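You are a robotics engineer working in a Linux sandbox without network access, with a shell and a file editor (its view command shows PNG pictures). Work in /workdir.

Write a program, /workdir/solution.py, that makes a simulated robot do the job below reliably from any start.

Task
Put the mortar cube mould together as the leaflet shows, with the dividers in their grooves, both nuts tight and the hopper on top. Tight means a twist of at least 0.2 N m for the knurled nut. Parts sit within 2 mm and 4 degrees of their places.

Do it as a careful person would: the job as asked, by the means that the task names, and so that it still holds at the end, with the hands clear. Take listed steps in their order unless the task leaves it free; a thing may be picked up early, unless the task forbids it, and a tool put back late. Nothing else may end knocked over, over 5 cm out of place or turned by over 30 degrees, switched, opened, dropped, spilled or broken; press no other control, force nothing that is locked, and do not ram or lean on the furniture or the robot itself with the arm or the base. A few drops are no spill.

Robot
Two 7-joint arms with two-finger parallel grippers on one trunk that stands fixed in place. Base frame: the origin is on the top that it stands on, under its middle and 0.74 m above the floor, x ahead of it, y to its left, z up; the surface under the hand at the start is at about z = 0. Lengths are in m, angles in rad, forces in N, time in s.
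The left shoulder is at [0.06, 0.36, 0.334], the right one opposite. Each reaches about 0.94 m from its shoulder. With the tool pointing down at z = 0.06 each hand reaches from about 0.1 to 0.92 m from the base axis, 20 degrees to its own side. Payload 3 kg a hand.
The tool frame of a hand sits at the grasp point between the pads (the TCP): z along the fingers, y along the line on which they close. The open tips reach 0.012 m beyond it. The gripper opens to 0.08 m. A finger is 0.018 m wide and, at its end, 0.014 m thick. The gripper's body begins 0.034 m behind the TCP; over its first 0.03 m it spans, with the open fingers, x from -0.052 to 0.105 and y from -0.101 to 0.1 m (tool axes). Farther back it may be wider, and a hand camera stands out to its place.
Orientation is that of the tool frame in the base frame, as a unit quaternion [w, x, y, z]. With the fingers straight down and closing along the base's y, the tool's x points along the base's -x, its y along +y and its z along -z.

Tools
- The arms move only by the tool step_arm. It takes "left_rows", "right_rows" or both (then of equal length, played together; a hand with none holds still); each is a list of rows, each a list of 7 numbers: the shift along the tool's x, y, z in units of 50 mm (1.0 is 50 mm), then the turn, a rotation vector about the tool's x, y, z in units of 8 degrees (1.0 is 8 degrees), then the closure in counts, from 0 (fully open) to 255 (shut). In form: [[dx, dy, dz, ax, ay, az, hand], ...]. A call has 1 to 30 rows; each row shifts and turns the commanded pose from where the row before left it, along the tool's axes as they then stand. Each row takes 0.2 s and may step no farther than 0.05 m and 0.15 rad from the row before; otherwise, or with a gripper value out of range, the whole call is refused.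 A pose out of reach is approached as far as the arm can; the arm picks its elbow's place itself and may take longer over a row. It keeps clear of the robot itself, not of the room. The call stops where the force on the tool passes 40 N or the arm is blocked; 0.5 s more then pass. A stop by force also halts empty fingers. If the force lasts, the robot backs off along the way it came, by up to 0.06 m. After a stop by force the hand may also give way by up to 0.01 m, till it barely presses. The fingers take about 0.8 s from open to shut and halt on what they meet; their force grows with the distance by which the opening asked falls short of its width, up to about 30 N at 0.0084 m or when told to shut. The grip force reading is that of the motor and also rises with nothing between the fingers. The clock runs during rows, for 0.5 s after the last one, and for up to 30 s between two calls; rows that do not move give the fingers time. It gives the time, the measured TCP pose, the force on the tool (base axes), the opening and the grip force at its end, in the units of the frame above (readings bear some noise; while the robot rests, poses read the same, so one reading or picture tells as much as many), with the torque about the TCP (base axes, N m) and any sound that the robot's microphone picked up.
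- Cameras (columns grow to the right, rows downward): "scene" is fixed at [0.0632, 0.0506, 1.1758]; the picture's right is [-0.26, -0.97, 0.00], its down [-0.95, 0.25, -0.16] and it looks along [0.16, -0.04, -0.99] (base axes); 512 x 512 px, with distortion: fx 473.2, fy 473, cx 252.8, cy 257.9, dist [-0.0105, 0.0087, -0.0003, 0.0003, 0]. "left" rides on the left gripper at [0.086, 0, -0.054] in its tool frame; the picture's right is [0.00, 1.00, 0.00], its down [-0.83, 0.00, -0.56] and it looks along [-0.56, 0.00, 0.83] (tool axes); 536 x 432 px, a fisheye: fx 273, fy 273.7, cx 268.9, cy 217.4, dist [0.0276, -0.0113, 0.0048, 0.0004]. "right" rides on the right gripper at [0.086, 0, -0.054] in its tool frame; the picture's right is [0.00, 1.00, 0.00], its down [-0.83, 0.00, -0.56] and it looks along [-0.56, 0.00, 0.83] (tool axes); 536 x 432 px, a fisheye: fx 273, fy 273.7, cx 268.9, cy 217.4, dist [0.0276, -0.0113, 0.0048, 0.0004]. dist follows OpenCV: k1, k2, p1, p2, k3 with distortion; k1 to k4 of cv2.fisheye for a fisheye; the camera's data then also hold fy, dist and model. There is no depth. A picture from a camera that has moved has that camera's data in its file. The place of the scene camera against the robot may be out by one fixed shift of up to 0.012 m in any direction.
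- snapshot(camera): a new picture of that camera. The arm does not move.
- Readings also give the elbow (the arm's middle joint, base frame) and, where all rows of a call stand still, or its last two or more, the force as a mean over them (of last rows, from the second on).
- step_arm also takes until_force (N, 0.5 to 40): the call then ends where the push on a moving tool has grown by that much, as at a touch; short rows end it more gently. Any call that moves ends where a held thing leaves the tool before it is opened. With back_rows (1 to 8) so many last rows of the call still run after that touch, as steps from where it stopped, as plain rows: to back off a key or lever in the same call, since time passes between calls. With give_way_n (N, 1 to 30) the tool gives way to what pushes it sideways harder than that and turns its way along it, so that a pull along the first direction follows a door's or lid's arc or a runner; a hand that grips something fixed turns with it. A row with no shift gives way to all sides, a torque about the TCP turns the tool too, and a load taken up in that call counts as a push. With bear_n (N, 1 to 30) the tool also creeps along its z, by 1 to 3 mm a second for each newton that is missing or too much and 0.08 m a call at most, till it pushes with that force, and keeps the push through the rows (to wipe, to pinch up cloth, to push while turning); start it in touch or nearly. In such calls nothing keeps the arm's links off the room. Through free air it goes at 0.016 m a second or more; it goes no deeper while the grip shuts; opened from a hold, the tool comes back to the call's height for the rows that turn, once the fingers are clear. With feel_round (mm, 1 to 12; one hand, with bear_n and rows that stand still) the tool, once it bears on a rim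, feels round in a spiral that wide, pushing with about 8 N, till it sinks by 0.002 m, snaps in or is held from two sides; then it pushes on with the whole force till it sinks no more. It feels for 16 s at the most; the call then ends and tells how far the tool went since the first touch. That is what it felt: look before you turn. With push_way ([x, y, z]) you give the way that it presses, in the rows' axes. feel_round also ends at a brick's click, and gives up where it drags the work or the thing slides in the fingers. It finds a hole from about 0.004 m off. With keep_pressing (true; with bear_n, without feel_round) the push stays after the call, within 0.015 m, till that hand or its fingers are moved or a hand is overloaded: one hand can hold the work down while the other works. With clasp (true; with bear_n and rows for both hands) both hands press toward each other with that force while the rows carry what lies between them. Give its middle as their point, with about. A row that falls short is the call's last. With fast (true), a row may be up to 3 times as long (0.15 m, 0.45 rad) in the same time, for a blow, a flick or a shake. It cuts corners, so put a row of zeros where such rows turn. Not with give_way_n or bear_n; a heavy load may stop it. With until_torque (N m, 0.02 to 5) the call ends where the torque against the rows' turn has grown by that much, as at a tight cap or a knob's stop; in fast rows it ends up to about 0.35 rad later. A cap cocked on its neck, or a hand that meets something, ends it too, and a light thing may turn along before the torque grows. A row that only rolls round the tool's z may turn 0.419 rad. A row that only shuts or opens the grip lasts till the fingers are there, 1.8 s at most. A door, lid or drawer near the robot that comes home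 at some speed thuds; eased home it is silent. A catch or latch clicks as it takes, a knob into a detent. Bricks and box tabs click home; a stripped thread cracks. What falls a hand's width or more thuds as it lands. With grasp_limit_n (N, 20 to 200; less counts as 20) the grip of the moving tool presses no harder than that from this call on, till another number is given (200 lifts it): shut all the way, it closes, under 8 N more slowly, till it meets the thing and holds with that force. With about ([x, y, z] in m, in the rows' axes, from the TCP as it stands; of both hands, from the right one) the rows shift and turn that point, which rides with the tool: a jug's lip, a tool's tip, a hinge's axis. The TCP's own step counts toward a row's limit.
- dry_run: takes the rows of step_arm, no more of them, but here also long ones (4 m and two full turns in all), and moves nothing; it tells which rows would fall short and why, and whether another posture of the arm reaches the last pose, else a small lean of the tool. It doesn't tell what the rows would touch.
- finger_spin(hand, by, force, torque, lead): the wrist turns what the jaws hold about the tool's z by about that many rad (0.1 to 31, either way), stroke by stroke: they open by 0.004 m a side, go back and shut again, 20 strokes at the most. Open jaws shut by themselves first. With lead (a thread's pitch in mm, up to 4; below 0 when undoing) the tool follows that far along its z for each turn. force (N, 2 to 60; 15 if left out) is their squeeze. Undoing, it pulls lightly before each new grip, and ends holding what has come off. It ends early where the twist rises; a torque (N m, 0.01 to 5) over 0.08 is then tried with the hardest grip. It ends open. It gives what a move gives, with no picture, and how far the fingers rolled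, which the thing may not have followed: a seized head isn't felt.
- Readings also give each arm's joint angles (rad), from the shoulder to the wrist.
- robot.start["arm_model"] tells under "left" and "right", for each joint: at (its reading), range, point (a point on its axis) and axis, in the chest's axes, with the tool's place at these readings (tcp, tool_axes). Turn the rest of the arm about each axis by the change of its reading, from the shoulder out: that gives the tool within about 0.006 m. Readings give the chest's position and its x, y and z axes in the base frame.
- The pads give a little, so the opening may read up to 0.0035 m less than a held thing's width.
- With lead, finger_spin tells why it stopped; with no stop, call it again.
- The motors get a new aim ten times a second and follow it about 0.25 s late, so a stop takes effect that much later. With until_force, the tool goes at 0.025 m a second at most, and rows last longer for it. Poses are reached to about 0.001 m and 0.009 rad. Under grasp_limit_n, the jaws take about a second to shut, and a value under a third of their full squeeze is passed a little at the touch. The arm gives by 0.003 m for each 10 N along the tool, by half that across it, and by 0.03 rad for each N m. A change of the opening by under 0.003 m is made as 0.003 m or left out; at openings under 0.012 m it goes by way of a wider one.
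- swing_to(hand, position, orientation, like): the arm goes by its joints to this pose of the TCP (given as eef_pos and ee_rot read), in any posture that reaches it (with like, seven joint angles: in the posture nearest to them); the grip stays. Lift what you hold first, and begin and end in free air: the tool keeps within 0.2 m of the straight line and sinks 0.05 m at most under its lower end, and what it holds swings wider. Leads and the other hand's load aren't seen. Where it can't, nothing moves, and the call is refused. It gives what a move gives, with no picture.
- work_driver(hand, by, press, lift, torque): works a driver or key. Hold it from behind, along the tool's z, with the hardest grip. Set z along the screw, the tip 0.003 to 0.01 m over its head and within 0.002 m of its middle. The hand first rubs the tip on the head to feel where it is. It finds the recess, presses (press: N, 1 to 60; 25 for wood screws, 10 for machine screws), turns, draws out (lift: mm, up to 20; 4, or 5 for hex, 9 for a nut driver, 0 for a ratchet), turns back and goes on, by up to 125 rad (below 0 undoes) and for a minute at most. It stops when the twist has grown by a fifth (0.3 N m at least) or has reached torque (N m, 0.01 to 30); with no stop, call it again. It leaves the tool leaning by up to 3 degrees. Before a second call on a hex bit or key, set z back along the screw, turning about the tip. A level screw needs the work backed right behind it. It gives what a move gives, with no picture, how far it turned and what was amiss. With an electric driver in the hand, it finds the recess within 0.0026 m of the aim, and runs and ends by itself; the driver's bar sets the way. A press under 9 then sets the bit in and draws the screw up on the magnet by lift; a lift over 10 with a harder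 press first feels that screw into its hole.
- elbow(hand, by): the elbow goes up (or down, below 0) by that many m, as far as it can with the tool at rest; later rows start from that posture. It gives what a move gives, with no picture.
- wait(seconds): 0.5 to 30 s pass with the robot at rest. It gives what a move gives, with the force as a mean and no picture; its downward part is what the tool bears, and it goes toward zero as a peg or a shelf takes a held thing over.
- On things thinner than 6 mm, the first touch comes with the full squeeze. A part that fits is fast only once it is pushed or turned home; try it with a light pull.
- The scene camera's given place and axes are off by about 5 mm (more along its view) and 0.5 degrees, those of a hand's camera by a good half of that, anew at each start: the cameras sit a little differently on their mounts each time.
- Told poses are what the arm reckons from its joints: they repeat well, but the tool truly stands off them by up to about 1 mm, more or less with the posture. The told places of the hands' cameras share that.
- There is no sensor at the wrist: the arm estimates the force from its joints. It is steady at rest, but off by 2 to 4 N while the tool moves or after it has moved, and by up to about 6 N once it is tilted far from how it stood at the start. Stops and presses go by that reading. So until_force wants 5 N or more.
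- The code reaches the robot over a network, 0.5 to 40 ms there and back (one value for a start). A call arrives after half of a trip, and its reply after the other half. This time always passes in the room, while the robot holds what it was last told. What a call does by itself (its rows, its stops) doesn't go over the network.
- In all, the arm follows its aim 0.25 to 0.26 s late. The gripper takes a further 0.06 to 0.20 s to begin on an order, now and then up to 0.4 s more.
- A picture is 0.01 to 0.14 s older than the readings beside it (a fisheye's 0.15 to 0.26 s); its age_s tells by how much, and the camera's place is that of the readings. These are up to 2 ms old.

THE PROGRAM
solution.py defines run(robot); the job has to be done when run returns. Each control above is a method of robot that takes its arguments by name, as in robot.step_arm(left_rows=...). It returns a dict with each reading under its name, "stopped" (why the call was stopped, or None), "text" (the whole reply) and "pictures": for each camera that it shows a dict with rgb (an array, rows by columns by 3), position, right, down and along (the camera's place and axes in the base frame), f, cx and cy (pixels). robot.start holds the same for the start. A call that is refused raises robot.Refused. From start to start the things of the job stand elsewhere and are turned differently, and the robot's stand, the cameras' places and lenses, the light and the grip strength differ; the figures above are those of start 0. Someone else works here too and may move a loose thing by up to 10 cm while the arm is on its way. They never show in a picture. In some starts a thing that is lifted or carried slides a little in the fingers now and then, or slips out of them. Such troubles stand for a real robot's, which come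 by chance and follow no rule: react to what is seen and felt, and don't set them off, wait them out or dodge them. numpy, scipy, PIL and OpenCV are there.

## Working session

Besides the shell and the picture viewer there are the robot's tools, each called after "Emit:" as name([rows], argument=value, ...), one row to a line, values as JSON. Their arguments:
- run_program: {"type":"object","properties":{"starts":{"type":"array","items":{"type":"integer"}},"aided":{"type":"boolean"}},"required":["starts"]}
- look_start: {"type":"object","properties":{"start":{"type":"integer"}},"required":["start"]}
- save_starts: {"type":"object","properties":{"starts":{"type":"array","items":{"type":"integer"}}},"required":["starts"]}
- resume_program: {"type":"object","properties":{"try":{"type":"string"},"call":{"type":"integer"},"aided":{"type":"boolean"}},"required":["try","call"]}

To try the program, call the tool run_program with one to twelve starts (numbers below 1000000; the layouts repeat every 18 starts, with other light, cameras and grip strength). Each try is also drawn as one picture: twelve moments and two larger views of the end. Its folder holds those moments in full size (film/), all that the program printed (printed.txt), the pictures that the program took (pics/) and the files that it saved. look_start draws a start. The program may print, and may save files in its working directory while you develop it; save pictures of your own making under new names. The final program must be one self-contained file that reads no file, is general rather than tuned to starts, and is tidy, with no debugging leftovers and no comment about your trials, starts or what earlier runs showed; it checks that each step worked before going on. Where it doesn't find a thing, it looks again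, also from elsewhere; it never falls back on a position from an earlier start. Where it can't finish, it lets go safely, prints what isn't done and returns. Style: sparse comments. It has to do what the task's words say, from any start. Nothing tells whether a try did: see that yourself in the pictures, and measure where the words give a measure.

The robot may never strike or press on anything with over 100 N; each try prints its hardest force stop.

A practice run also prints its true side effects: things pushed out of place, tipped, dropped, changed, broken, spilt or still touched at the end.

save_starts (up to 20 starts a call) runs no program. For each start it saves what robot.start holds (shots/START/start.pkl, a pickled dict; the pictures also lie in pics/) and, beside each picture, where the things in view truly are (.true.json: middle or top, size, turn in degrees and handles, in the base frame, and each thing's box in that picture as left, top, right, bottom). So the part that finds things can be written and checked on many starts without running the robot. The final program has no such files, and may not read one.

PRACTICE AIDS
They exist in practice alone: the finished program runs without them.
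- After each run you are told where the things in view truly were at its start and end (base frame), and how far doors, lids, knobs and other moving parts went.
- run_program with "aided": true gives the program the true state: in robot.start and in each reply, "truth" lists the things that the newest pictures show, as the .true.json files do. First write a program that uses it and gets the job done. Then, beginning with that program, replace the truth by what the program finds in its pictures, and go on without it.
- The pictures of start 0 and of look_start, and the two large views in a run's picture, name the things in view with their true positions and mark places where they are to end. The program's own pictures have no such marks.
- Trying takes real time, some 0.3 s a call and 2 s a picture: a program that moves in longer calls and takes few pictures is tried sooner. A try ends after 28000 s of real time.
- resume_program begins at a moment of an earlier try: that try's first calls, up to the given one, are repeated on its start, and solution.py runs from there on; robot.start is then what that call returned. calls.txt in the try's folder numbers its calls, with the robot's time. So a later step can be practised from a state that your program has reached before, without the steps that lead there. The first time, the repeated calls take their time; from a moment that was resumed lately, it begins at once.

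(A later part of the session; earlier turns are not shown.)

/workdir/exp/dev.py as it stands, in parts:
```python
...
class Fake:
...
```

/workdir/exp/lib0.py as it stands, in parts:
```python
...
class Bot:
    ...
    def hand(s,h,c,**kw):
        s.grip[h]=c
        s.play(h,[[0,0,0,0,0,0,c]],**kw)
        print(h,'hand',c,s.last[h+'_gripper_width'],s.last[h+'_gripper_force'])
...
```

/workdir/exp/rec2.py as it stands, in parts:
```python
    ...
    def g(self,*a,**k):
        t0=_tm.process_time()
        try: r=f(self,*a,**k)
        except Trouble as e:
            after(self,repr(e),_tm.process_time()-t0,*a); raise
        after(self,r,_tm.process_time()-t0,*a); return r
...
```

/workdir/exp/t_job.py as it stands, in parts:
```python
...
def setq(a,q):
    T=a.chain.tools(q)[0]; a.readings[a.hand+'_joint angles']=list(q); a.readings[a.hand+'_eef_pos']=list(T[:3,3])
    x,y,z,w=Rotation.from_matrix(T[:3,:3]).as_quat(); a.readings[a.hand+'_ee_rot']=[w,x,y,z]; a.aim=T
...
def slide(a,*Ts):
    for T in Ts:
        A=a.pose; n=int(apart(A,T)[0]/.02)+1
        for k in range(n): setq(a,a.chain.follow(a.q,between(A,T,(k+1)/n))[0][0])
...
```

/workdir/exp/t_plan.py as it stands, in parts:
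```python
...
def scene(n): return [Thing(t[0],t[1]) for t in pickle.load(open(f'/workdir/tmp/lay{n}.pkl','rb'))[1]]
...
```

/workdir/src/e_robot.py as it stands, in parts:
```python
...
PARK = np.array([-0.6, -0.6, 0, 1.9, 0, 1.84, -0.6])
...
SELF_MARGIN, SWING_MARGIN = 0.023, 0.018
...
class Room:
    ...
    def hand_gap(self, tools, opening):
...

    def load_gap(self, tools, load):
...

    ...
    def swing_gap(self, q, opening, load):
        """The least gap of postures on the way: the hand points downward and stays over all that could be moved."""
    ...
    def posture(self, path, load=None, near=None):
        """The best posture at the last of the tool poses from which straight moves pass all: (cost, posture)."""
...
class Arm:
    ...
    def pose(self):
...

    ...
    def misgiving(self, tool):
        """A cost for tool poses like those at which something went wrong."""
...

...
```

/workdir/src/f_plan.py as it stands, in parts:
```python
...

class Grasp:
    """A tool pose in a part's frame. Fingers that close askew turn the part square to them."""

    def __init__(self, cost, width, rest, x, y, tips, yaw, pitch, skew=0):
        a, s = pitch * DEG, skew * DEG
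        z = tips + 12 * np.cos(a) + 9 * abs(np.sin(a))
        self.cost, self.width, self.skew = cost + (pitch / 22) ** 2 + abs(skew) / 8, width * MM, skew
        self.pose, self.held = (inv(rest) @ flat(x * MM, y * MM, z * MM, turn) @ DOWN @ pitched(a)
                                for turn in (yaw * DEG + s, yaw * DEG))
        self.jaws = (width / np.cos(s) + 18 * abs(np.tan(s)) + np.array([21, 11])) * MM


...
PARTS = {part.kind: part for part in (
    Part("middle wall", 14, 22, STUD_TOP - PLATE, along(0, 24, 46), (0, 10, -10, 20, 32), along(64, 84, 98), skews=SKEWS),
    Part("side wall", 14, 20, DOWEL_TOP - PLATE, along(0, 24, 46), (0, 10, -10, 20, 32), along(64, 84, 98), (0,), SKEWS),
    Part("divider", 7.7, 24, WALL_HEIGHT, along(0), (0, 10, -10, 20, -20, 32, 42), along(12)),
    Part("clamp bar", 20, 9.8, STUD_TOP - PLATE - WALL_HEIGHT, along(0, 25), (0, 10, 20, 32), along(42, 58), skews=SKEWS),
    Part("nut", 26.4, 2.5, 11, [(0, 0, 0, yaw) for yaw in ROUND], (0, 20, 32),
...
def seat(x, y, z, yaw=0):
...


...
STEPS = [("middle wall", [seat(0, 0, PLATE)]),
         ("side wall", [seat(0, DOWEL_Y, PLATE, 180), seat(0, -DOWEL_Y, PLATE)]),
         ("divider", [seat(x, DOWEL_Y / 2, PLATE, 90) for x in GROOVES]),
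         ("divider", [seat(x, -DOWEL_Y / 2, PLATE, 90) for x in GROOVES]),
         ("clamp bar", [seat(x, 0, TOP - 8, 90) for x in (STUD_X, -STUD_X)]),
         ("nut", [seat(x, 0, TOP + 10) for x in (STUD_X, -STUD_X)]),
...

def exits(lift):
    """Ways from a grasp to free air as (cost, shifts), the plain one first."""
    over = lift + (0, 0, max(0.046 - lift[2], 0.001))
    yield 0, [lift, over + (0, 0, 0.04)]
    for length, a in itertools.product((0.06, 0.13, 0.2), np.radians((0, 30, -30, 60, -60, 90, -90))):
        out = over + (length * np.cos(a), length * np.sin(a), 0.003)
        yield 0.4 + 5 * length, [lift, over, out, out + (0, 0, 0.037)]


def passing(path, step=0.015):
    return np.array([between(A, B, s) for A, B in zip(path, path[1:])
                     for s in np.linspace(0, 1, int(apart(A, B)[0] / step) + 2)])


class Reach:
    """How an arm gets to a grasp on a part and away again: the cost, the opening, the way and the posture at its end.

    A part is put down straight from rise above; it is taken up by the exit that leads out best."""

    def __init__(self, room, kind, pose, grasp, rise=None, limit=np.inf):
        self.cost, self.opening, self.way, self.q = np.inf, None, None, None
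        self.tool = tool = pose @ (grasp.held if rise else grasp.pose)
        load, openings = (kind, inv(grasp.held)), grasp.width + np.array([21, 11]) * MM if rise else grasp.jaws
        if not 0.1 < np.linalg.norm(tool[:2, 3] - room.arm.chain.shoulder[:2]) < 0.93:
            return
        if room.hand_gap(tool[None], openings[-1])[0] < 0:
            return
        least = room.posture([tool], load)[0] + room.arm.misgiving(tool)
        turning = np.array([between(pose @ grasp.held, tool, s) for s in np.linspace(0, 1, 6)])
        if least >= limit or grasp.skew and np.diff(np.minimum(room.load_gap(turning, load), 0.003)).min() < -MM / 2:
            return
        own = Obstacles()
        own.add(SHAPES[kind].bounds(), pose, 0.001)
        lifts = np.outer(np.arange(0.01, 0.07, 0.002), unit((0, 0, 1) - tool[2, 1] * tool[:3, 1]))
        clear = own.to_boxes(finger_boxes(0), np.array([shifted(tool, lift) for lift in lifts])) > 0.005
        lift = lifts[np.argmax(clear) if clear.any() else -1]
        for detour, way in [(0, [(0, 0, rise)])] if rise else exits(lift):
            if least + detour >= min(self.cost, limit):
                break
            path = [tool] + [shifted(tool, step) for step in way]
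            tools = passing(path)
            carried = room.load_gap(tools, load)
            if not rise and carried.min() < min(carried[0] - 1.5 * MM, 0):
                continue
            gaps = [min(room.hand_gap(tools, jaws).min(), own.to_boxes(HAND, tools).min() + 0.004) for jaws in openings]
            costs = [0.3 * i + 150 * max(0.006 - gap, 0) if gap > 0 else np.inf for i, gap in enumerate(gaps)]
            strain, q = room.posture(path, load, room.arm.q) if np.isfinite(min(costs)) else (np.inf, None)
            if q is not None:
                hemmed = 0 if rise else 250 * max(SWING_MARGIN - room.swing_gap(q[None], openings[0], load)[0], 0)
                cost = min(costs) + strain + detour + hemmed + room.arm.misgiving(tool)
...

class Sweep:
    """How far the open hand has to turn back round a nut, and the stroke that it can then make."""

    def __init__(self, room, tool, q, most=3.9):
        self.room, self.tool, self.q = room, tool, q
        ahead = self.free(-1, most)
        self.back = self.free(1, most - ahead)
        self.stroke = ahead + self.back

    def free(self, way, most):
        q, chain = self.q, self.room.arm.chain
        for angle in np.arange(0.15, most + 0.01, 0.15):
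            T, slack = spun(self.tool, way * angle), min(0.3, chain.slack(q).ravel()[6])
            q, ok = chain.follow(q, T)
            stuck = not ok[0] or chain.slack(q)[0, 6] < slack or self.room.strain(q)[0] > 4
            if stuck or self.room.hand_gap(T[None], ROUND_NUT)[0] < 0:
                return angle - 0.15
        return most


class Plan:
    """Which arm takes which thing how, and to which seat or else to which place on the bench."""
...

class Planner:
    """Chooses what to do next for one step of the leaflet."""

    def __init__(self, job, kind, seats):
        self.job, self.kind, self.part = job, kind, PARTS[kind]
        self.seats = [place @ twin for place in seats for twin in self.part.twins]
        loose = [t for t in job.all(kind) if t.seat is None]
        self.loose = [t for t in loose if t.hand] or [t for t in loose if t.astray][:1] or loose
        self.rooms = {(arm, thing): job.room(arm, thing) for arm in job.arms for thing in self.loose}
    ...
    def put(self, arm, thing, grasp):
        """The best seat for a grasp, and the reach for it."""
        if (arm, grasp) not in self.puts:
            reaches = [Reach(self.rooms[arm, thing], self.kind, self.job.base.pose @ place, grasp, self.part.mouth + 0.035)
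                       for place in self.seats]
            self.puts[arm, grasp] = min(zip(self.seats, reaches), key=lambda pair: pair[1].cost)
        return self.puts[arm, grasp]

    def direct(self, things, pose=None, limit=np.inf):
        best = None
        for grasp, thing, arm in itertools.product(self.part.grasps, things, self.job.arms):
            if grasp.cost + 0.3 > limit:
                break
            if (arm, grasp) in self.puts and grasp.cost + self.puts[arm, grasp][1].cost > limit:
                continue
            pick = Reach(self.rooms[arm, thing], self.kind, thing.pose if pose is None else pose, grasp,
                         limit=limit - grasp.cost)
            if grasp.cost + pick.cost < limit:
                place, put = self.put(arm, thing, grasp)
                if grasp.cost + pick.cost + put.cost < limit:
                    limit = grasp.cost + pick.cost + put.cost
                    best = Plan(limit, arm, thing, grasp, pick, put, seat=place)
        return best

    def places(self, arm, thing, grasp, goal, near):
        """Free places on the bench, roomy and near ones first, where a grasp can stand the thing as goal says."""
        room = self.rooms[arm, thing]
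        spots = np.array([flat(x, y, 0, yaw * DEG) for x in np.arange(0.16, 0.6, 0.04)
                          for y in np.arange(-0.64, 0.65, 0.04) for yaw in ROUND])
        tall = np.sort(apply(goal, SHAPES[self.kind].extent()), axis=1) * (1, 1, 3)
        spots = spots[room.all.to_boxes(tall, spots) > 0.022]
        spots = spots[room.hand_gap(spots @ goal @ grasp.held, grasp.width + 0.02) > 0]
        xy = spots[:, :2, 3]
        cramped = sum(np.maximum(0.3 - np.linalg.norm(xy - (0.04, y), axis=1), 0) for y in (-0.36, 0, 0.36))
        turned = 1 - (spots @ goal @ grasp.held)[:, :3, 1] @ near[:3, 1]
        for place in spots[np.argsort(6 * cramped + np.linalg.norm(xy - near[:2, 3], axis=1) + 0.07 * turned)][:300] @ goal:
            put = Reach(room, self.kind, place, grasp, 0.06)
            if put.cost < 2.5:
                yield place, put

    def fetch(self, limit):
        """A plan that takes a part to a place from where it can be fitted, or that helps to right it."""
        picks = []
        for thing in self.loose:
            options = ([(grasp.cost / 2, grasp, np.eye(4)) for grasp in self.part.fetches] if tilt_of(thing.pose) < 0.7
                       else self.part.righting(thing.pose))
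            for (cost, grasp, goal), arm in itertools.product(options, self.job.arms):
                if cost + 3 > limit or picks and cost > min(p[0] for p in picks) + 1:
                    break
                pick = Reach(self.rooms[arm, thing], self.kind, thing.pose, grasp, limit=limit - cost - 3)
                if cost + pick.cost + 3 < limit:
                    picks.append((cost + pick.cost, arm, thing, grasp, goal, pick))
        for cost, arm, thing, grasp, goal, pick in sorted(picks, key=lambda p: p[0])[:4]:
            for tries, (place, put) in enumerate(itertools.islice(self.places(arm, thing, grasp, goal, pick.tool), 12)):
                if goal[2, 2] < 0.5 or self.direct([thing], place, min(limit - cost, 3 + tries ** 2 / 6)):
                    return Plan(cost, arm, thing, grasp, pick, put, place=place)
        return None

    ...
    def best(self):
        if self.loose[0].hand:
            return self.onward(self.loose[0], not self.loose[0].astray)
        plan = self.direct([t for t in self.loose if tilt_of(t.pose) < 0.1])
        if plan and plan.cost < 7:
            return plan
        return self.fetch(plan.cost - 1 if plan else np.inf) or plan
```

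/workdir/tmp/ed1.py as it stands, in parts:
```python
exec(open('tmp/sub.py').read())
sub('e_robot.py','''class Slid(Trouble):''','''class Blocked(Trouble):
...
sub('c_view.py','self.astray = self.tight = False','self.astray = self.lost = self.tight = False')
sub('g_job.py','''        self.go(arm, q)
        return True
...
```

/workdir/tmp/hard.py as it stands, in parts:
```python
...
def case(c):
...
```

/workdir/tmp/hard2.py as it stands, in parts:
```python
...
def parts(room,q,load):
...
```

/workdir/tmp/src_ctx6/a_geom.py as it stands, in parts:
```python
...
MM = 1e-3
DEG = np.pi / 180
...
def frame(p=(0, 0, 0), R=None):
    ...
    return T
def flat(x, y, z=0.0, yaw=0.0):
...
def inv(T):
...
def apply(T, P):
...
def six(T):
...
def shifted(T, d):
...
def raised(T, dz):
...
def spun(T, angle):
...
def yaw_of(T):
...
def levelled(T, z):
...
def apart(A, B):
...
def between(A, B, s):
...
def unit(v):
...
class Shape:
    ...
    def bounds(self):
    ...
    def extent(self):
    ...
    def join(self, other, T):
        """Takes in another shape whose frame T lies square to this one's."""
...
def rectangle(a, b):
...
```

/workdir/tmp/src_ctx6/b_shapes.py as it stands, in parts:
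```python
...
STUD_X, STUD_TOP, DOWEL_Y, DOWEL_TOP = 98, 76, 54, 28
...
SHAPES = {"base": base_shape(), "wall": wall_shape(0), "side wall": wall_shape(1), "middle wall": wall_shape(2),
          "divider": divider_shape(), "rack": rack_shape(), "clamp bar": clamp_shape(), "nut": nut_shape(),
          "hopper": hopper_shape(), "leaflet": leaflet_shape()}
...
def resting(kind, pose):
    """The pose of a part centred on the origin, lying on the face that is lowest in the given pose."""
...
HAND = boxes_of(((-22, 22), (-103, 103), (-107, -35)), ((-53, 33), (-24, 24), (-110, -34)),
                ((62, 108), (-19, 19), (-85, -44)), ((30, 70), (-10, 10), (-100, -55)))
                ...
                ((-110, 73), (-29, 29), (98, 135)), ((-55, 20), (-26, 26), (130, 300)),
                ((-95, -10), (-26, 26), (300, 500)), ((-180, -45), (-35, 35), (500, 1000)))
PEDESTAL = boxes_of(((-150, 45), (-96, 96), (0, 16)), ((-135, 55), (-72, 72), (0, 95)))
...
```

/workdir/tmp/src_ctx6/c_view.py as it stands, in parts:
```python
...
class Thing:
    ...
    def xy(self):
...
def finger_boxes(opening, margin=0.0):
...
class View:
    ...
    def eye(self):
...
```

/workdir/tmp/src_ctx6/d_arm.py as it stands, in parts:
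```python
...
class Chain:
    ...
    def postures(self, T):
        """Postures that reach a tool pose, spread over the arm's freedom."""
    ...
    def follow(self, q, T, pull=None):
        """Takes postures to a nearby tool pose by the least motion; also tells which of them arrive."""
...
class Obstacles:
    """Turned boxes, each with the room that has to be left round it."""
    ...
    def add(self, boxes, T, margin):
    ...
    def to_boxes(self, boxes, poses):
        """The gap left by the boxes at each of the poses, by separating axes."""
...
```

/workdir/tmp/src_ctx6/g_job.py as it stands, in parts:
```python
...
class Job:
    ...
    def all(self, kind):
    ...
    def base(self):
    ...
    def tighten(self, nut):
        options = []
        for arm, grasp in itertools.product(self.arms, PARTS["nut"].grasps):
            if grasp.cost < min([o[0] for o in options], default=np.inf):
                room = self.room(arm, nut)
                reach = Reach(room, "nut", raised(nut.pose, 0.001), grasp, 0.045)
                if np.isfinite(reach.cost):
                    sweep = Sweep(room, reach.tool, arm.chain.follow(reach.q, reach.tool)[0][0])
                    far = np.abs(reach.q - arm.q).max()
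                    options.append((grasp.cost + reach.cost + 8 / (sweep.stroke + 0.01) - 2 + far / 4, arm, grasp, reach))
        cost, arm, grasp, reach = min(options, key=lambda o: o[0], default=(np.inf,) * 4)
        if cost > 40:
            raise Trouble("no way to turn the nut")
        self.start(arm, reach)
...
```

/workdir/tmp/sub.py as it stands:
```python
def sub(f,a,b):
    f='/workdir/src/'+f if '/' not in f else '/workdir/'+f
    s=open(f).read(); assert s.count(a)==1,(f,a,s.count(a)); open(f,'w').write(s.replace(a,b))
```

```bash
cd /workdir && export OMP_NUM_THREADS=1; cat > tmp/d1.py <<'E'
import sys; __name__='x'
exec(open('/workdir/tmp/hard.py').read())
job=Job(Fake(4)); job.things=scene(4); job.floor=0
for a in job.arms: setq(a,PARK)
for kind,seats in STEPS:
    for s in seats:
        t=[t for t in job.all(kind) if t.seat is None][0]
        if (job.base.pose@s)[0,3]<.255:
            g0=PARTS[kind].grasps[0]; w=g0.width/MM; tips=g0.pose[2,3]/MM-12; out=[]
            for a in job.arms:
                room=job.room(a,t)
                for x,yaw,p in itertools.product({'nut':(0,),'divider':(0,10,-10),'clamp bar':(0,25,-25,42,-42,58,-58)}[kind],range(0,360,15) if kind=='nut' else (0,180),(-32,-20,-10,0,10,20,26,32,42,52,60)):
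                    if kind=='nut' and p not in (0,-10,10,-20,20,32,42): continue
                    r=Reach(room,kind,job.base.pose@s,Grasp(0,w,np.eye(4),x,0,tips,yaw,p),PARTS[kind].mouth+.035)
                    if np.isfinite(r.cost):
                        sw=' sw%.1f'%Sweep(room,r.tool,a.chain.follow(r.q,r.tool)[0][0]).stroke if kind=='nut' else ''
                        out.append((round(r.cost+(p/22)**2,1),f'{a.hand[0]} x{x} y{yaw} p{p}'+sw))
            print(kind,(job.base.pose@s)[:2,3],len(out),*['%.1f %s;'%o for o in sorted(out)[:14]],flush=True)
        t.seat=s; t.pose=job.base.pose@s
for n in range(18):
    b=[t for t in scene(n) if t.kind=='base'][0]; P=apply(b.pose,[(.098,0,0),(-.098,0,0)])[:,:2]
    print(n,'%.2f %.2f'%(np.linalg.norm(np.abs(P)-(.06,.36),axis=1).min(),np.linalg.norm(P,axis=1).min()),end='; ')
E
timeout 550 python tmp/d1.py; grep -il "base" runs/016_*/printed.txt | head -3
```

```text
divider [0.23 0.31] 0
divider [0.25 0.35] 3 3.1 l x0 y0 p-10; 3.5 l x0 y180 p10; 4.8 l x0 y180 p42;
clamp bar [0.22 0.34] 15 4.0 l x-58 y0 p-10; 4.1 l x-58 y0 p-32; 4.1 l x-58 y180 p32; 4.3 l x-58 y180 p10; 4.4 l x-42 y180 p32; 4.6 l x-42 y180 p10; 5.0 l x-58 y180 p42; 5.4 l x-42 y180 p42; 6.1 l x-25 y180 p42; 6.6 l x-58 y180 p52; 6.8 l x-42 y180 p52; 7.0 l x-25 y180 p52; 8.4 l x-42 y180 p60; 8.4 l x-58 y180 p60;
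nut [0.22 0.34] 25 2.2 r x0 y15 p-20 sw1.2; 2.3 r x0 y0 p-20 sw0.9; 2.3 r x0 y345 p-20 sw0.9; 2.6 r x0 y30 p-20 sw1.0; 2.9 r x0 y225 p32 sw0.6; 2.9 r x0 y45 p-20 sw1.1; 3.5 r x0 y210 p32 sw0.7; 3.6 r x0 y180 p32 sw1.1; 3.6 r x0 y195 p32 sw1.0; 3.8 r x0 y240 p32 sw0.9; 4.2 r x0 y165 p32 sw1.2; 4.3 r x0 y225 p42 sw1.1; 4.4 l x0 y225 p42 sw1.0; 4.4 l x0 y240 p42 sw1.1;
0 0.39 0.36; 1 0.38 0.35; 2 0.40 0.35; 3 0.44 0.46; 4 0.16 0.41; 5 0.36 0.36; 6 0.33 0.31; 7 0.41 0.33; 8 0.40 0.29; 9 0.34 0.29; 10 0.45 0.43; 11 0.40 0.44; 12 0.32 0.42; 13 0.33 0.39; 14 0.42 0.37; 15 0.39 0.42; 16 0.43 0.39; 17 0.38 0.39; runs/016_start37/printed.txt
```

```bash
cd /workdir && export OMP_NUM_THREADS=1; python - <<'E'
exec(open('tmp/sub.py').read())
s=open('src/f_plan.py').read()
a=s.index('def exits(lift):'); b=s.index('class Sweep:')
s=s[:a]+'''def passing(path, step=0.015):
    return np.array([between(A, B, s) for A, B in zip(path, path[1:])
                     for s in np.linspace(0, 1, int(apart(A, B)[0] / step) + 2)])


def cramp(points):
    """How near points lie to the pedestals and the mast."""
    return sum(np.maximum(0.3 - np.linalg.norm(points[..., :2] - (0.04, y), axis=-1), 0) for y in (-0.36, 0, 0.36))


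class Reach:
    """How an arm gets to a tool pose at a part and away again: the cost, the opening, the way and the posture at its end."""

    def __init__(self, room, kind, pose):
        self.room, self.kind, self.pose = room, kind, pose
        self.own = Obstacles()
        self.own.add(SHAPES[kind].bounds(), pose, 0.001)
        self.cost, self.tool, self.opening, self.way, self.q = np.inf, None, None, None, None

    def put(self, grasp, rise):
        self.tool = self.pose @ grasp.held
        return self.weigh([(0, [(0, 0, rise)])], grasp.width + JAW_ROOM, (self.kind, inv(grasp.held)))

    def pick(self, grasp, limit):
        self.tool, load = self.pose @ grasp.pose, (self.kind, inv(grasp.held))
        if grasp.skew:
            turning = np.array([between(self.pose @ grasp.held, self.tool, s) for s in np.linspace(0, 1, 6)])
            if np.diff(np.minimum(self.room.load_gap(turning, load), 0.003)).min() < -MM / 2:
                return self
        return self.weigh(self.exits(load), grasp.jaws, load, limit)

    def push(self, tool, shift, limit):
        self.tool = tool
        return self.weigh(self.exits(None), [0], None, limit, [shifted(tool, shift + (0, 0, 0.046)), shifted(tool, shift)])

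    def exits(self, load):
        """Ways to free air as (cost, shifts), the plain one first. The first shift takes the fingers clear of the part."""
        lifts = np.outer(np.arange(0.01, 0.07, 0.002), unit((0, 0, 1) - self.tool[2, 1] * self.tool[:3, 1]))
        clear = self.own.to_boxes(finger_boxes(0), np.array([shifted(self.tool, lift) for lift in lifts])) > 0.005
        lift = lifts[np.argmax(clear) if load and clear.any() else 18]
        over = lift + (0, 0, max(0.046 - lift[2], 0.001))
        ways = [(0, [lift, over + (0, 0, 0.04)])]
        for length, a in itertools.product((0.06, 0.13, 0.2), np.radians((0, 30, -30, 60, -60, 90, -90))):
            out = over + (length * np.cos(a), length * np.sin(a), 0.003)
            ways.append((0.4 + 5 * length, [lift, over, out, out + (0, 0, 0.037)]))
        for cost, way in ways:
            gaps = self.room.load_gap(passing(self.path(way)), load) if load else [0]
            if min(gaps) >= min(gaps[0] - 1.5 * MM, 0):
                yield cost, way

    def path(self, way):
        return [self.tool] + [shifted(self.tool, step) for step in way]

    def weigh(self, ways, openings, load, limit=np.inf, beyond=()):
        room, tool = self.room, self.tool
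        distance = np.linalg.norm(tool[:2, 3] - room.arm.chain.shoulder[:2])
        if not 0.1 < distance < 0.93 or room.hand_gap(tool[None], openings[-1])[0] < 0:
            return self
        least = room.posture([tool], load)[0] + room.arm.misgiving(tool)
        for detour, way in ways if least < limit else ():
            if least + detour >= min(self.cost, limit):
                break
            path = [*beyond, *self.path(way)]
            tools = passing(path)
            body = self.own.to_boxes(HAND, passing(self.path(way))).min() + 0.004
            gaps = [min(room.hand_gap(tools, jaws).min(), body) for jaws in openings]
            costs = [0.3 * i + 150 * max(0.006 - gap, 0) if gap > 0 else np.inf for i, gap in enumerate(gaps)]
            strain, q = room.posture(path, load, room.arm.q) if np.isfinite(min(costs)) else (np.inf, None)
            if q is not None:
                hemmed = 250 * max(SWING_MARGIN - room.swing_gap(q[None], openings[0], load)[0], 0) * (len(way) > 1)
                cost = min(costs) + strain + detour + hemmed + room.arm.misgiving(tool)
                if cost < self.cost:
                    self.cost, self.opening, self.way, self.q = cost, openings[np.argmin(costs)], way, q
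        return self


'''+s[b:]
open('src/f_plan.py','w').write(s)
sub('f_plan.py','''self.jaws = (width / np.cos(s) + 18 * abs(np.tan(s)) + np.array([21, 11])) * MM''','''self.jaws = (width / np.cos(s) + 18 * abs(np.tan(s))) * MM + JAW_ROOM''')
sub('f_plan.py','class Grasp:','JAW_ROOM = np.array([21, 11]) * MM\n\n\nclass Grasp:')
sub('f_plan.py','''Reach(self.rooms[arm, thing], self.kind, self.job.base.pose @ place, grasp, self.part.mouth + 0.035)
                       for place in self.seats]''','''Reach(self.rooms[arm, thing], self.kind, self.job.base.pose @ place).put(grasp, rise)
                       for place in self.seats]''')
sub('f_plan.py','''        if (arm, grasp) not in self.puts:
''','''        if (arm, grasp) not in self.puts:
            rise = self.part.mouth + 0.035
''')
sub('f_plan.py','''thing.pose if pose is None else pose, grasp,
                         limit=limit - grasp.cost)''','''thing.pose if pose is None else pose)
            pick.pick(grasp, limit - grasp.cost)''')
sub('f_plan.py','Reach(room, self.kind, place, grasp, 0.06)','Reach(room, self.kind, place).put(grasp, 0.06)')
sub('f_plan.py','thing.pose, grasp, limit=limit - cost - 3)','thing.pose).pick(grasp, limit - cost - 3)')
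sub('f_plan.py','''        cramped = sum(np.maximum(0.3 - np.linalg.norm(xy - (0.04, y), axis=1), 0) for y in (-0.36, 0, 0.36))
''','')
sub('f_plan.py','6 * cramped +','6 * cramp(xy) +')
sub('f_plan.py','''class Planner:''','''def slide(level, contact, way, length, radius):
    """The poses that a thing takes while a point of it is pushed along; its friction acts at about the radius."""
    poses = [level]
    for _ in range(round(length / 0.005)):
        lever = np.cross((0, 0, 1), poses[-1][:3, :3] @ contact)
        turn = 0.005 * lever @ way / (radius ** 2 + lever @ lever)
        poses.append(shifted(spun(poses[-1], turn), 0.005 * way - turn * lever))
    return np.array(poses)


def shove_plan(job, thing):
    """A push with the shut fingers that slides a thing to where the hands have more room."""
    rest = resting(thing.kind, thing.pose)
    level = levelled(thing.pose @ inv(rest), 0)
    half = np.ptp(apply(rest, thing.shape.extent()[0]), axis=0)[:2] / 2
    corners = np.c_[rectangle(*half), np.zeros(4)]
    rooms, options, best = [job.room(arm, thing) for arm in job.arms], [], None
    for side, offset, length in itertools.product(range(4), (0, 1, -1), (0.025, 0.045, 0.07, 0.11)):
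        face = flat(0, 0, 0, side * np.pi / 2) @ frame((-half[side % 2], offset * max(half[1 - side % 2] - 0.016, 0), 0))
        poses = slide(level, face[:3, 3], (level @ face)[:3, 0], length, 0.6 * np.linalg.norm(half))
        gaps = rooms[0].all.to_boxes(thing.shape.bounds(), poses @ rest)
        moved, turned = apart(level, poses[-1])
        gain = np.linalg.norm(cramp(apply(level, corners))) - np.linalg.norm(cramp(apply(poses[-1], corners)))
        if gaps.min() >= min(gaps[0] - MM, 0.01) and turned < 0.45 and (moved < 0.046 or thing is not job.base):
            options.append((-50 * gain, level @ face, length, poses[-1] @ rest))
    for cost, face, length, end in sorted(options, key=lambda option: option[0]):
        for pitch, yaw, room in itertools.product((0, 20, -20, 32, -32, 45, 55), (0, 90, 180, 270), rooms):
            limit = (best.cost if best else 3) - cost - (pitch / 45) ** 2
            if cost > -0.5 or limit < 0:
                break
            reach, tool = Reach(room, thing.kind, thing.pose), face @ Grasp(0, 0, np.eye(4), 0, 0, 2.5, yaw, pitch).pose
            tools = np.array([shifted(tool, -back * face[:3, 0]) for back in np.arange(0.01, 0.08, 0.002)])
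            clear = reach.own.to_boxes(finger_boxes(0), tools) > 0.003
            if clear.any() and reach.push(tools[np.argmax(clear)], (length + 0.005) * face[:3, 0], limit).cost < limit:
                best = Plan(cost + (pitch / 45) ** 2 + reach.cost, room.arm, thing, None, reach, None, place=end)
    return best


class Planner:''')
sub('f_plan.py','''        self.tool = tool
        return self.weigh(self.exits(None)''','''        self.tool, self.shift = tool, shift
        return self.weigh(self.exits(None)''')
sub('f_plan.py','self.cost, self.tool, self.opening, self.way, self.q = np.inf, None, None, None, None','self.cost = np.inf\n        self.tool = self.opening = self.way = self.q = self.shift = None')
sub('f_plan.py','''        return self.fetch(plan.cost - 1 if plan else np.inf) or plan''','''        return self.fetch(plan.cost - 1 if plan else np.inf) or plan or shove_plan(self.job, self.loose[0])''')
sub('g_job.py','Reach(room, "nut", raised(nut.pose, 0.001), grasp, 0.045)','Reach(room, "nut", raised(nut.pose, 0.001)).put(grasp, 0.045)')
sub('b_shapes.py','((-180, -45), (-35, 35), (500, 1000)))','((-180, -45), (-35, 35), (500, 1000)),\n                ((-900, -100), (-20, 20), (0, 1000)))')
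E
cat > tmp/d1.py <<'E'
import sys; __name__='x'
exec(open('/workdir/tmp/hard.py').read())
def show(p): print(p and (p.cost,p.arm.hand,p.pick.tool[:3,3],p.pick.tool[:3,2],p.pick.shift,p.pick.q,p.pick.way[-1],p.thing.xy,yaw_of(p.thing.pose)/DEG,'->',p.place[:2,3],yaw_of(p.place)/DEG),flush=True)
job,t=case('10')
for k in range(3):
    t0=time.time(); p=Planner(job,'clamp bar',STEPS[4][1][:1]); p.loose=[t]; p=p.best(); print(time.time()-t0)
    if p is None or p.grasp: print(p and p.cost); break
    show(p); t.pose=p.place
job=Job(Fake(4)); job.things=scene(4); job.floor=0
for a in job.arms: setq(a,PARK)
p=shove_plan(job,job.base); show(p); job.base.pose=p.place
for kind,seats in STEPS:
    for s in seats:
        t=[t for t in job.all(kind) if t.seat is None][0]
        pl=Planner(job,kind,[s]); out=[]
        for a in job.arms:
            c=min((g.cost+pl.put(a,t,g)[1].cost,round(np.arcsin(g.held[2,0])/DEG)) for g in pl.part.grasps); out.append('%.1f p%d'%c)
        print(kind,(job.base.pose@s)[:2,3],out); t.seat=s; t.pose=job.base.pose@s
E
timeout 550 python tmp/d1.py
```

```text
Traceback (most recent call last):
  File "/workdir/tmp/d1.py", line 6, in <module>
    t0=time.time(); p=Planner(job,'clamp bar',STEPS[4][1][:1]); p.loose=[t]; p=p.best(); print(time.time()-t0)
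                                                                               ~~~~~~^^
  File "src/f_plan.py", line 325, in best
    return self.fetch(plan.cost - 1 if plan else np.inf) or plan or shove_plan(self.job, self.loose[0])
                                                                    ~~~~~~~~~~^^^^^^^^^^^^^^^^^^^^^^^^^
  File "src/f_plan.py", line 218, in shove_plan
    poses = slide(level, face[:3, 3], (level @ face)[:3, 0], length, 0.6 * np.linalg.norm(half))
  File "<string>", line 11, in slide
AttributeError: 'numpy.ndarray' object has no attribute 'pose'
```

```bash
cd /workdir && export OMP_NUM_THREADS=1; sed -i 's/^def slide(level/def pushed(level/; s/poses = slide(level/poses = pushed(level/' src/f_plan.py; timeout 550 python tmp/d1.py
```

```text
4.212914705276489
None
NoneTraceback (most recent call last):
  File "/workdir/tmp/d1.py", line 11, in <module>
    p=shove_plan(job,job.base); show(p); job.base.pose=p.place
                                                       ^^^^^^^
AttributeError: 'NoneType' object has no attribute 'place'
```

```bash
cd /workdir && export OMP_NUM_THREADS=1; cat > tmp/d2.py <<'E'
import sys; __name__='x'; sys.argv=['']
exec(open('/workdir/tmp/hard2.py').read())
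def dbg(job,thing):
    rest = resting(thing.kind, thing.pose)
    level = levelled(thing.pose @ inv(rest), 0)
    half = np.ptp(apply(rest, thing.shape.extent()[0]), axis=0)[:2] / 2
    corners = np.c_[rectangle(*half), np.zeros(4)]
    rooms=[job.room(arm, thing) for arm in job.arms]
    for side, offset in itertools.product(range(4), (0, 1, -1)):
        face = flat(0, 0, 0, side * np.pi / 2) @ frame((-half[side % 2], offset * max(half[1 - side % 2] - 0.016, 0), 0))
        line=f'{side} {offset} {(level@face)[:2,3]} '; g=0
        for length in (0.025, 0.045, 0.07, 0.11):
            poses = pushed(level, face[:3, 3], (level @ face)[:3, 0], length, 0.6 * np.linalg.norm(half))
            gaps = rooms[0].all.to_boxes(thing.shape.bounds(), poses @ rest)
            moved, turned = apart(level, poses[-1])
            gain = np.linalg.norm(cramp(apply(level, corners))) - np.linalg.norm(cramp(apply(poses[-1], corners))); g=max(g,gain)
            line+='| gap %.0f/%.0f mv %.0f %.0f gain %.0f '%(gaps[0]*1e3,gaps.min()*1e3,moved*1e3,turned/DEG,gain*1e3)
        if g<.005: continue
        print(line); out=[]; face=level@face
        for pitch,yaw,room in itertools.product((0, 20, -20, 32, -32, 45, 55), range(0,360,30), rooms):
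            reach, tool = Reach(room, thing.kind, thing.pose), face @ Grasp(0, 0, np.eye(4), 0, 0, 2.5, yaw, pitch).pose
            tools = np.array([shifted(tool, -back * face[:3, 0]) for back in np.arange(0.01, 0.08, 0.002)])
            tool=tools[np.argmax(reach.own.to_boxes(finger_boxes(0), tools) > 0.003)]; hg=room.hand_gap(tool[None],0)[0]
            q=room.arm.chain.postures(tool)
            if hg<-.01 or not len(q): continue
            P=parts(room,q,('nut',np.eye(4))); m=np.min(list(P.values()),0); i=np.argmax(m)
            out.append((min(hg,m[i]),f'{room.arm.hand[0]} y{yaw} p{pitch} hand {hg*1e3:.0f} '+' '.join(f'{k} {v[i]*1e3:.0f}' for k,v in P.items() if v[i]<.01)))
        print('    ',*['%.0f %s;'%(o[0]*1e3,o[1]) for o in sorted(out)[::-1][:4]])
dbg(*case('10'))
job=Job(Fake(4)); job.things=scene(4); job.floor=0
for a in job.arms: setq(a,PARK)
dbg(job,job.base)
E
timeout 550 python tmp/d2.py
```

```text
0 0 [-0.07  0.22] | gap 30/29 mv 25 0 gain -10 | gap 30/22 mv 45 0 gain -11 | gap 30/2 mv 70 0 gain -6 | gap 30/2 mv 110 0 gain 19 
     23 l y210 p45 hand 23 ; 22 l y60 p-20 hand 27 ; 17 l y90 p-20 hand 29 ; 15 l y30 p-20 hand 20 ;
0 1 [-0.07  0.22] | gap 30/29 mv 25 0 gain -10 | gap 30/22 mv 45 0 gain -11 | gap 30/2 mv 70 0 gain -6 | gap 30/2 mv 110 0 gain 19 
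     23 l y210 p45 hand 23 ; 22 l y60 p-20 hand 27 ; 17 l y90 p-20 hand 29 ; 15 l y30 p-20 hand 20 ;
0 -1 [-0.07  0.22] | gap 30/29 mv 25 0 gain -10 | gap 30/22 mv 45 0 gain -11 | gap 30/2 mv 70 0 gain -6 | gap 30/2 mv 110 0 gain 19 
     23 l y210 p45 hand 23 ; 22 l y60 p-20 hand 27 ; 17 l y90 p-20 hand 29 ; 15 l y30 p-20 hand 20 ;
1 0 [-0.    0.21] | gap 30/5 mv 25 0 gain 4 | gap 30/-15 mv 45 0 gain 8 | gap 30/-19 mv 70 0 gain 8 | gap 30/-21 mv 110 0 gain -36 
     21 l y330 p0 hand 28 ; 17 r y210 p32 hand 31 ; 17 l y210 p32 hand 31 ; 12 l y0 p0 hand 30 ;
2 0 [0.07 0.22] | gap 30/30 mv 25 0 gain 18 | gap 30/30 mv 45 0 gain 38 | gap 30/30 mv 70 0 gain 69 | gap 30/30 mv 110 0 gain 126 
     -2 r y300 p-32 hand -2 ll 5 hoth 4; -2 r y270 p-32 hand -2 hoth 8; -2 l y300 p-32 hand -2 hown 4; -2 l y270 p-32 hand -2 tall 6 hown 8;
2 1 [0.07 0.22] | gap 30/30 mv 25 0 gain 18 | gap 30/30 mv 45 0 gain 38 | gap 30/30 mv 70 0 gain 69 | gap 30/30 mv 110 0 gain 126 
     -2 r y300 p-32 hand -2 ll 5 hoth 4; -2 r y270 p-32 hand -2 hoth 8; -2 l y300 p-32 hand -2 hown 4; -2 l y270 p-32 hand -2 tall 6 hown 8;
2 -1 [0.07 0.22] | gap 30/30 mv 25 0 gain 18 | gap 30/30 mv 45 0 gain 38 | gap 30/30 mv 70 0 gain 69 | gap 30/30 mv 110 0 gain 126 
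     -2 r y300 p-32 hand -2 ll 5 hoth 4; -2 r y270 p-32 hand -2 hoth 8; -2 l y300 p-32 hand -2 hown 4; -2 l y270 p-32 hand -2 tall 6 hown 8;
2 0 [0.2  0.35] | gap 15/1 mv 25 0 gain 31 | gap 15/-14 mv 45 0 gain 56 | gap 15/-29 mv 70 0 gain 87 | gap 15/-51 mv 110 0 gain 136 
     -13 r y180 p-32 hand -2 hoth -13; -13 l y180 p-32 hand -2 hown -13; -14 r y0 p55 hand -7 hoth -14; -14 l y0 p55 hand -7 own 7 hown -14;
2 1 [0.23 0.4 ] | gap 15/11 mv 22 4 gain 24 | gap 15/4 mv 40 7 gain 42 | gap 15/-2 mv 61 11 gain 64 | gap 15/-6 mv 92 19 gain 93 
     -0 r y0 p32 hand -0 hoth 4; -0 l y0 p32 hand -0 own 6 hown 4; -2 l y210 p-20 hand -2 ; -2 r y180 p-32 hand -2 hoth 4;
2 -1 [0.17 0.3 ] | gap 15/-2 mv 22 4 gain 28 | gap 15/-17 mv 40 7 gain 51 | gap 15/-34 mv 61 11 gain 78 | gap 15/-53 mv 92 19 gain 120 
     -22 r y180 p-32 hand -2 hoth -22; -22 l y180 p-32 hand -2 hown -22; -29 r y0 p55 hand -7 hoth -29 load 1; -29 l y0 p55 hand -7 hown -29 load 1;
3 0 [0.26 0.23] | gap 15/4 mv 25 0 gain 11 | gap 15/-9 mv 45 0 gain 22 | gap 15/-23 mv 70 0 gain 37 | gap 15/-44 mv 110 0 gain 64 
     32 r y90 p0 hand 32 ; 32 r y90 p-20 hand 32 ; 32 r y330 p32 hand 32 ; 32 r y270 p20 hand 32 ;
3 1 [0.18 0.28] | gap 15/9 mv 15 7 gain 16 | gap 15/3 mv 26 12 gain 30 | gap 15/0 mv 37 19 gain 46 | gap 15/-0 mv 51 32 gain 72 
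     1 r y300 p45 hand 18 hoth 1; 1 l y300 p45 hand 18 hown 1; -2 r y210 p45 hand 10 hoth -2; -2 l y210 p45 hand 10 hown -2;
```

```bash
cd /workdir && export OMP_NUM_THREADS=1; python - <<'E'
exec(open('tmp/sub.py').read())
sub('f_plan.py','''    return sum(np.maximum(0.3 - np.linalg.norm(points[..., :2] - (0.04, y), axis=-1), 0) for y in (-0.36, 0, 0.36))''',
'''    return sum(np.maximum(r - np.linalg.norm(points[..., :2] - (x, y), axis=-1), 0) ** 1.5
               for x, y, r in ((0.05, 0.36, 0.33), (0.05, -0.36, 0.33), (0, 0, 0.2)))''')
sub('f_plan.py','6 * cramp(xy) +','20 * cramp(xy) + 4 * np.maximum(0.3 - xy[:, 0], 0) +')
s=open('src/f_plan.py').read()
a=s.index('def shove_plan'); b=s.index('class Planner:')
s=s[:a]+'''def shove_plan(job, thing):
    """A push with the shut fingers that slides a thing to where the hands have more room; the base goes by a stud."""
    rest = resting(thing.kind, thing.pose)
    level = levelled(thing.pose @ inv(rest), 0)
    half = np.ptp(apply(rest, thing.shape.extent()[0]), axis=0)[:2] / 2
    corners = np.c_[rectangle(*half), np.zeros(4)]
    if thing is job.base:
        faces, lengths = [seat(x, 0, 35, yaw) for x in (STUD_X, -STUD_X) for yaw in range(0, 360, 15)], (0.03, 0.045, 0.055)
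    else:
        faces = [flat(0, 0, 0, side * np.pi / 2) @ frame((-half[side % 2], offset, 0)) for side in range(4)
                 for offset in {end * max(half[1 - side % 2] - 0.012, 0) for end in (0, 1, -1)}]
        lengths = (0.025, 0.045, 0.07, 0.11)
    rooms, options, best = [job.room(arm, thing) for arm in job.arms], [], None
    for face, length in itertools.product(faces, lengths):
        poses = pushed(level, face[:3, 3], (level @ face)[:3, 0], length, 0.6 * np.linalg.norm(half))
        gaps = rooms[0].all.to_boxes(thing.shape.bounds(), poses @ rest)
        moved = poses[-1, :3, 3] - level[:3, 3]
        gain = (cramp(apply(level, corners)) - cramp(apply(poses[-1], corners))).mean() + min(moved[0], 0)
        if gaps.min() >= min(gaps[0] - MM, 0.008) and (np.linalg.norm(moved) < 0.044 or thing is not job.base):
            options.append((-300 * gain, level @ face, length, poses[-1] @ rest))
    for cost, face, length, end in sorted(options, key=lambda option: option[0]):
        for pitch, yaw, room in itertools.product((0, 20, -20, 32, -32, 45, 55), (0, 90, 180, 270), rooms):
            limit = (best.cost if best else 5) - cost - (pitch / 45) ** 2
            if cost > -0.5 or limit < 0:
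                break
            reach, tool = Reach(room, thing.kind, thing.pose), face @ Grasp(0, 0, np.eye(4), 0, 0, 2.5, yaw, pitch).pose
            tools = np.array([shifted(tool, -back * face[:3, 0]) for back in np.arange(0.01, 0.08, 0.002)])
            clear = reach.own.to_boxes(finger_boxes(0), tools) > 0.003
            if clear.any() and reach.push(tools[np.argmax(clear)], (length + 0.005) * face[:3, 0], limit).cost < limit:
                best = Plan(cost + (pitch / 45) ** 2 + reach.cost, room.arm, thing, None, reach, None, place=end)
    return best


'''+s[b:]
open('src/f_plan.py','w').write(s)
E
timeout 250 python tmp/d1.py; sed -i 's/gain = np.linalg.norm(cramp(apply(level, corners))) - np.linalg.norm(cramp(apply(poses\[-1\], corners)))/gain = 3*((cramp(apply(level, corners)) - cramp(apply(poses[-1], corners))).mean()+min(0,poses[-1,0,3]-level[0,3]))/; /^dbg(job,job.base)/d' tmp/d2.py; timeout 250 python tmp/d2.py
```

```text
2.5997235774993896
None
(np.float64(-2.506470863105632), 'right', array([0.38, 0.26, 0.05]), array([ 0.,  0., -1.]), array([ 0.01, -0.05,  0.  ]), array([ 1.11,  0.69, -0.02,  1.58,  0.01,  0.88, -0.74]), array([0.  , 0.  , 0.09]), array([0.3 , 0.29]), np.float64(149.80942883674132), '->', array([0.32, 0.26]), np.float64(139.9868367591024))
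middle wall [0.32 0.26] ['0.7 p10', '0.0 p0']
side wall [0.29 0.22] ['1.0 p-10', '0.0 p0']
side wall [0.36 0.31] ['0.5 p10', '0.0 p0']
divider [0.36 0.2 ] ['0.2 p0', '0.0 p0']
divider [0.32 0.23] ['0.9 p10', '0.0 p0']
divider [0.29 0.26] ['2.3 p-10', '0.1 p0']
divider [0.25 0.29] ['3.5 p10', '1.8 p-10']
divider [0.4  0.24] ['0.1 p0', '0.0 p0']
divider [0.36 0.27] ['0.6 p0', '0.0 p0']
divider [0.32 0.3 ] ['1.3 p10', '0.1 p0']
divider [0.29 0.33] ['2.3 p0', '0.9 p-10']
clamp bar [0.25 0.33] ['4.0 p10', '3.5 p20']
clamp bar [0.4 0.2] ['0.9 p0', '0.9 p0']
nut [0.25 0.33] ['2.9 p32', '1.9 p20']
nut [0.4 0.2] ['0.0 p0', '0.0 p0']
hopper [0.32 0.26] ['0.6 p10', '0.1 p0']
3 0 [-0.    0.23] | gap 30/30 mv 25 0 gain 39 | gap 30/30 mv 45 0 gain 65 | gap 30/30 mv 70 0 gain 84 | gap 30/30 mv 110 0 gain 97 
     -11 r y180 p-32 hand -2 tall 4 hoth -11; -17 l y0 p55 hand -10 tall -17 hown -8; -19 r y0 p45 hand -6 tall 4 hoth -19; -19 l y0 p45 hand -6 tall 1 own -11 hown -19;
3 1 [0.05 0.23] | gap 30/23 mv 10 17 gain 16 | gap 30/18 mv 18 30 gain 25 | gap 30/16 mv 31 45 gain 24 | gap 30/16 mv 60 64 gain 24 
     -20 r y180 p-32 hand -2 tall 8 hoth -20; -20 l y180 p-32 hand -2 tall -9 hown -20; -30 r y180 p-20 hand -0 tall -23 ll -25 hoth -30; -30 l y180 p-20 hand -0 tall -15 hown -30;
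3 -1 [-0.05  0.23] | gap 30/20 mv 10 17 gain 6 | gap 30/15 mv 18 30 gain 5 | gap 30/14 mv 31 45 gain -10 | gap 30/14 mv 60 64 gain -28 
     -6 r y0 p45 hand -5 tall 3 hoth -6; -6 l y0 p45 hand -5 tall 1 hown -6; -10 r y180 p-32 hand -2 hoth -10; -10 l y180 p-32 hand -2 hown -10;
```

```bash
cd /workdir && export OMP_NUM_THREADS=1; python - <<'E'
exec(open('tmp/sub.py').read())
sub('f_plan.py','''    """How near points lie to the pedestals and the mast."""
    return sum(np.maximum(r - np.linalg.norm(points[..., :2] - (x, y), axis=-1), 0) ** 1.5''','''    """How near points lie to the pedestals and the mast, or to what is behind them."""
    return sum(np.maximum(r - np.hypot(np.maximum(points[..., 0] - x, 0), points[..., 1] - y), 0) ** 1.5''')
sub('f_plan.py','''        moved = poses[-1, :3, 3] - level[:3, 3]
        gain = (cramp(apply(level, corners)) - cramp(apply(poses[-1], corners))).mean() + min(moved[0], 0)
        if gaps.min() >= min(gaps[0] - MM, 0.008) and (np.linalg.norm(moved) < 0.044 or thing is not job.base):
''','''        gain = (cramp(apply(level, corners)) - cramp(apply(poses[-1], corners))).mean()
        if gaps.min() >= min(gaps[0] - MM, margin) and apart(level, poses[-1])[0] < farthest:
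''')
sub('f_plan.py','''        faces, lengths = [seat(x, 0, 35, yaw) for x in (STUD_X, -STUD_X) for yaw in range(0, 360, 15)], (0.03, 0.045, 0.055)
''','''        faces = [seat(x, 0, 35, yaw) for x in (STUD_X, -STUD_X) for yaw in range(0, 360, 15)]
        lengths, margin, farthest = (0.03, 0.04, 0.05), 0.008, 0.042
''')
sub('f_plan.py','''        lengths = (0.025, 0.045, 0.07, 0.11)
''','''        lengths, margin, farthest = (0.025, 0.04, 0.06, 0.08, 0.1), -0.003, 1
''')
E
sed -i '/^job=Job(Fake(4))/,$d' tmp/d1.py; timeout 250 python tmp/d1.py
```

```text
7.158778190612793
None
```

```bash
cd /workdir && export OMP_NUM_THREADS=1; cat > tmp/d3.py <<'E'
import sys; __name__='x'; sys.argv=['']
exec(open('/workdir/tmp/hard2.py').read())
job,t=case('10'); rooms=[job.room(a,t) for a in job.arms]
for x in (-.085,-.05,-.02,0,.02,.05):
  out=[]
  for pitch,yaw,room in itertools.product((0, 10,-10,20, -20, 32, -32, 45, 55), range(0,360,30), rooms):
    tool=flat(x,.22)@Grasp(0, 0, np.eye(4), 0, 0, 2.5, yaw, pitch).pose; hg=room.hand_gap(tool[None],0)[0]
    if hg<0: continue
    c,q=room.posture([tool])
    if q is not None: out.append((c,f'{room.arm.hand[0]} y{yaw} p{pitch} h{hg*1e3:.0f} {q.round(1)}'))
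  print(x,len(out),*['%.1f %s;'%o for o in sorted(out)[:4]])
for dx in (.02,.04,.06,.08):
    t.pose=flat(dx,.22,0,.02); p=Planner(job,'clamp bar',STEPS[4][1][:1]); p.loose=[t]; p=p.fetch(np.inf); print(dx,p and (p.cost,p.arm.hand,p.grasp.skew,six(p.grasp.held),p.pick.way[-1]))
E
timeout 550 python tmp/d3.py
```

```text
-0.085 11 0.0 l y210 p45 h21 [ 2.6  0.3 -0.1  2.8 -0.1  0.8 -0. ]; 0.9 l y210 p32 h20 [ 2.5  0.2 -0.   2.9 -0.2  0.6 -0. ]; 1.2 l y30 p-20 h18 [ 1.8  0.2  0.4  3.  -0.7  0.3 -2.8]; 1.3 l y90 p-20 h27 [ 2.5  0.2 -0.1  3.   1.   0.3 -3.3];
-0.05 2 1.0 l y210 p45 h18 [ 2.5  0.3 -0.1  2.8 -0.2  0.8 -0. ]; 2.4 l y90 p-20 h27 [ 2.5  0.6 -0.6  2.7 -2.1 -0.5 -0.8];
-0.02 1 2.6 l y90 p-20 h27 [ 2.5  0.6 -0.7  2.8 -2.  -0.5 -1. ];
0 1 2.6 l y60 p-20 h10 [ 2.6  0.6 -0.7  2.7 -2.3 -0.4 -1.1];
0.02 2 1.3 l y300 p45 h21 [ 1.6  0.3 -0.   2.9  0.6  0.7 -0.1]; 2.3 r y300 p45 h21 [1.5 0.6 0.1 2.1 2.3 0.4 0.3];
0.05 0
0.02 None
0.04 None
0.06 None
0.08 None
```

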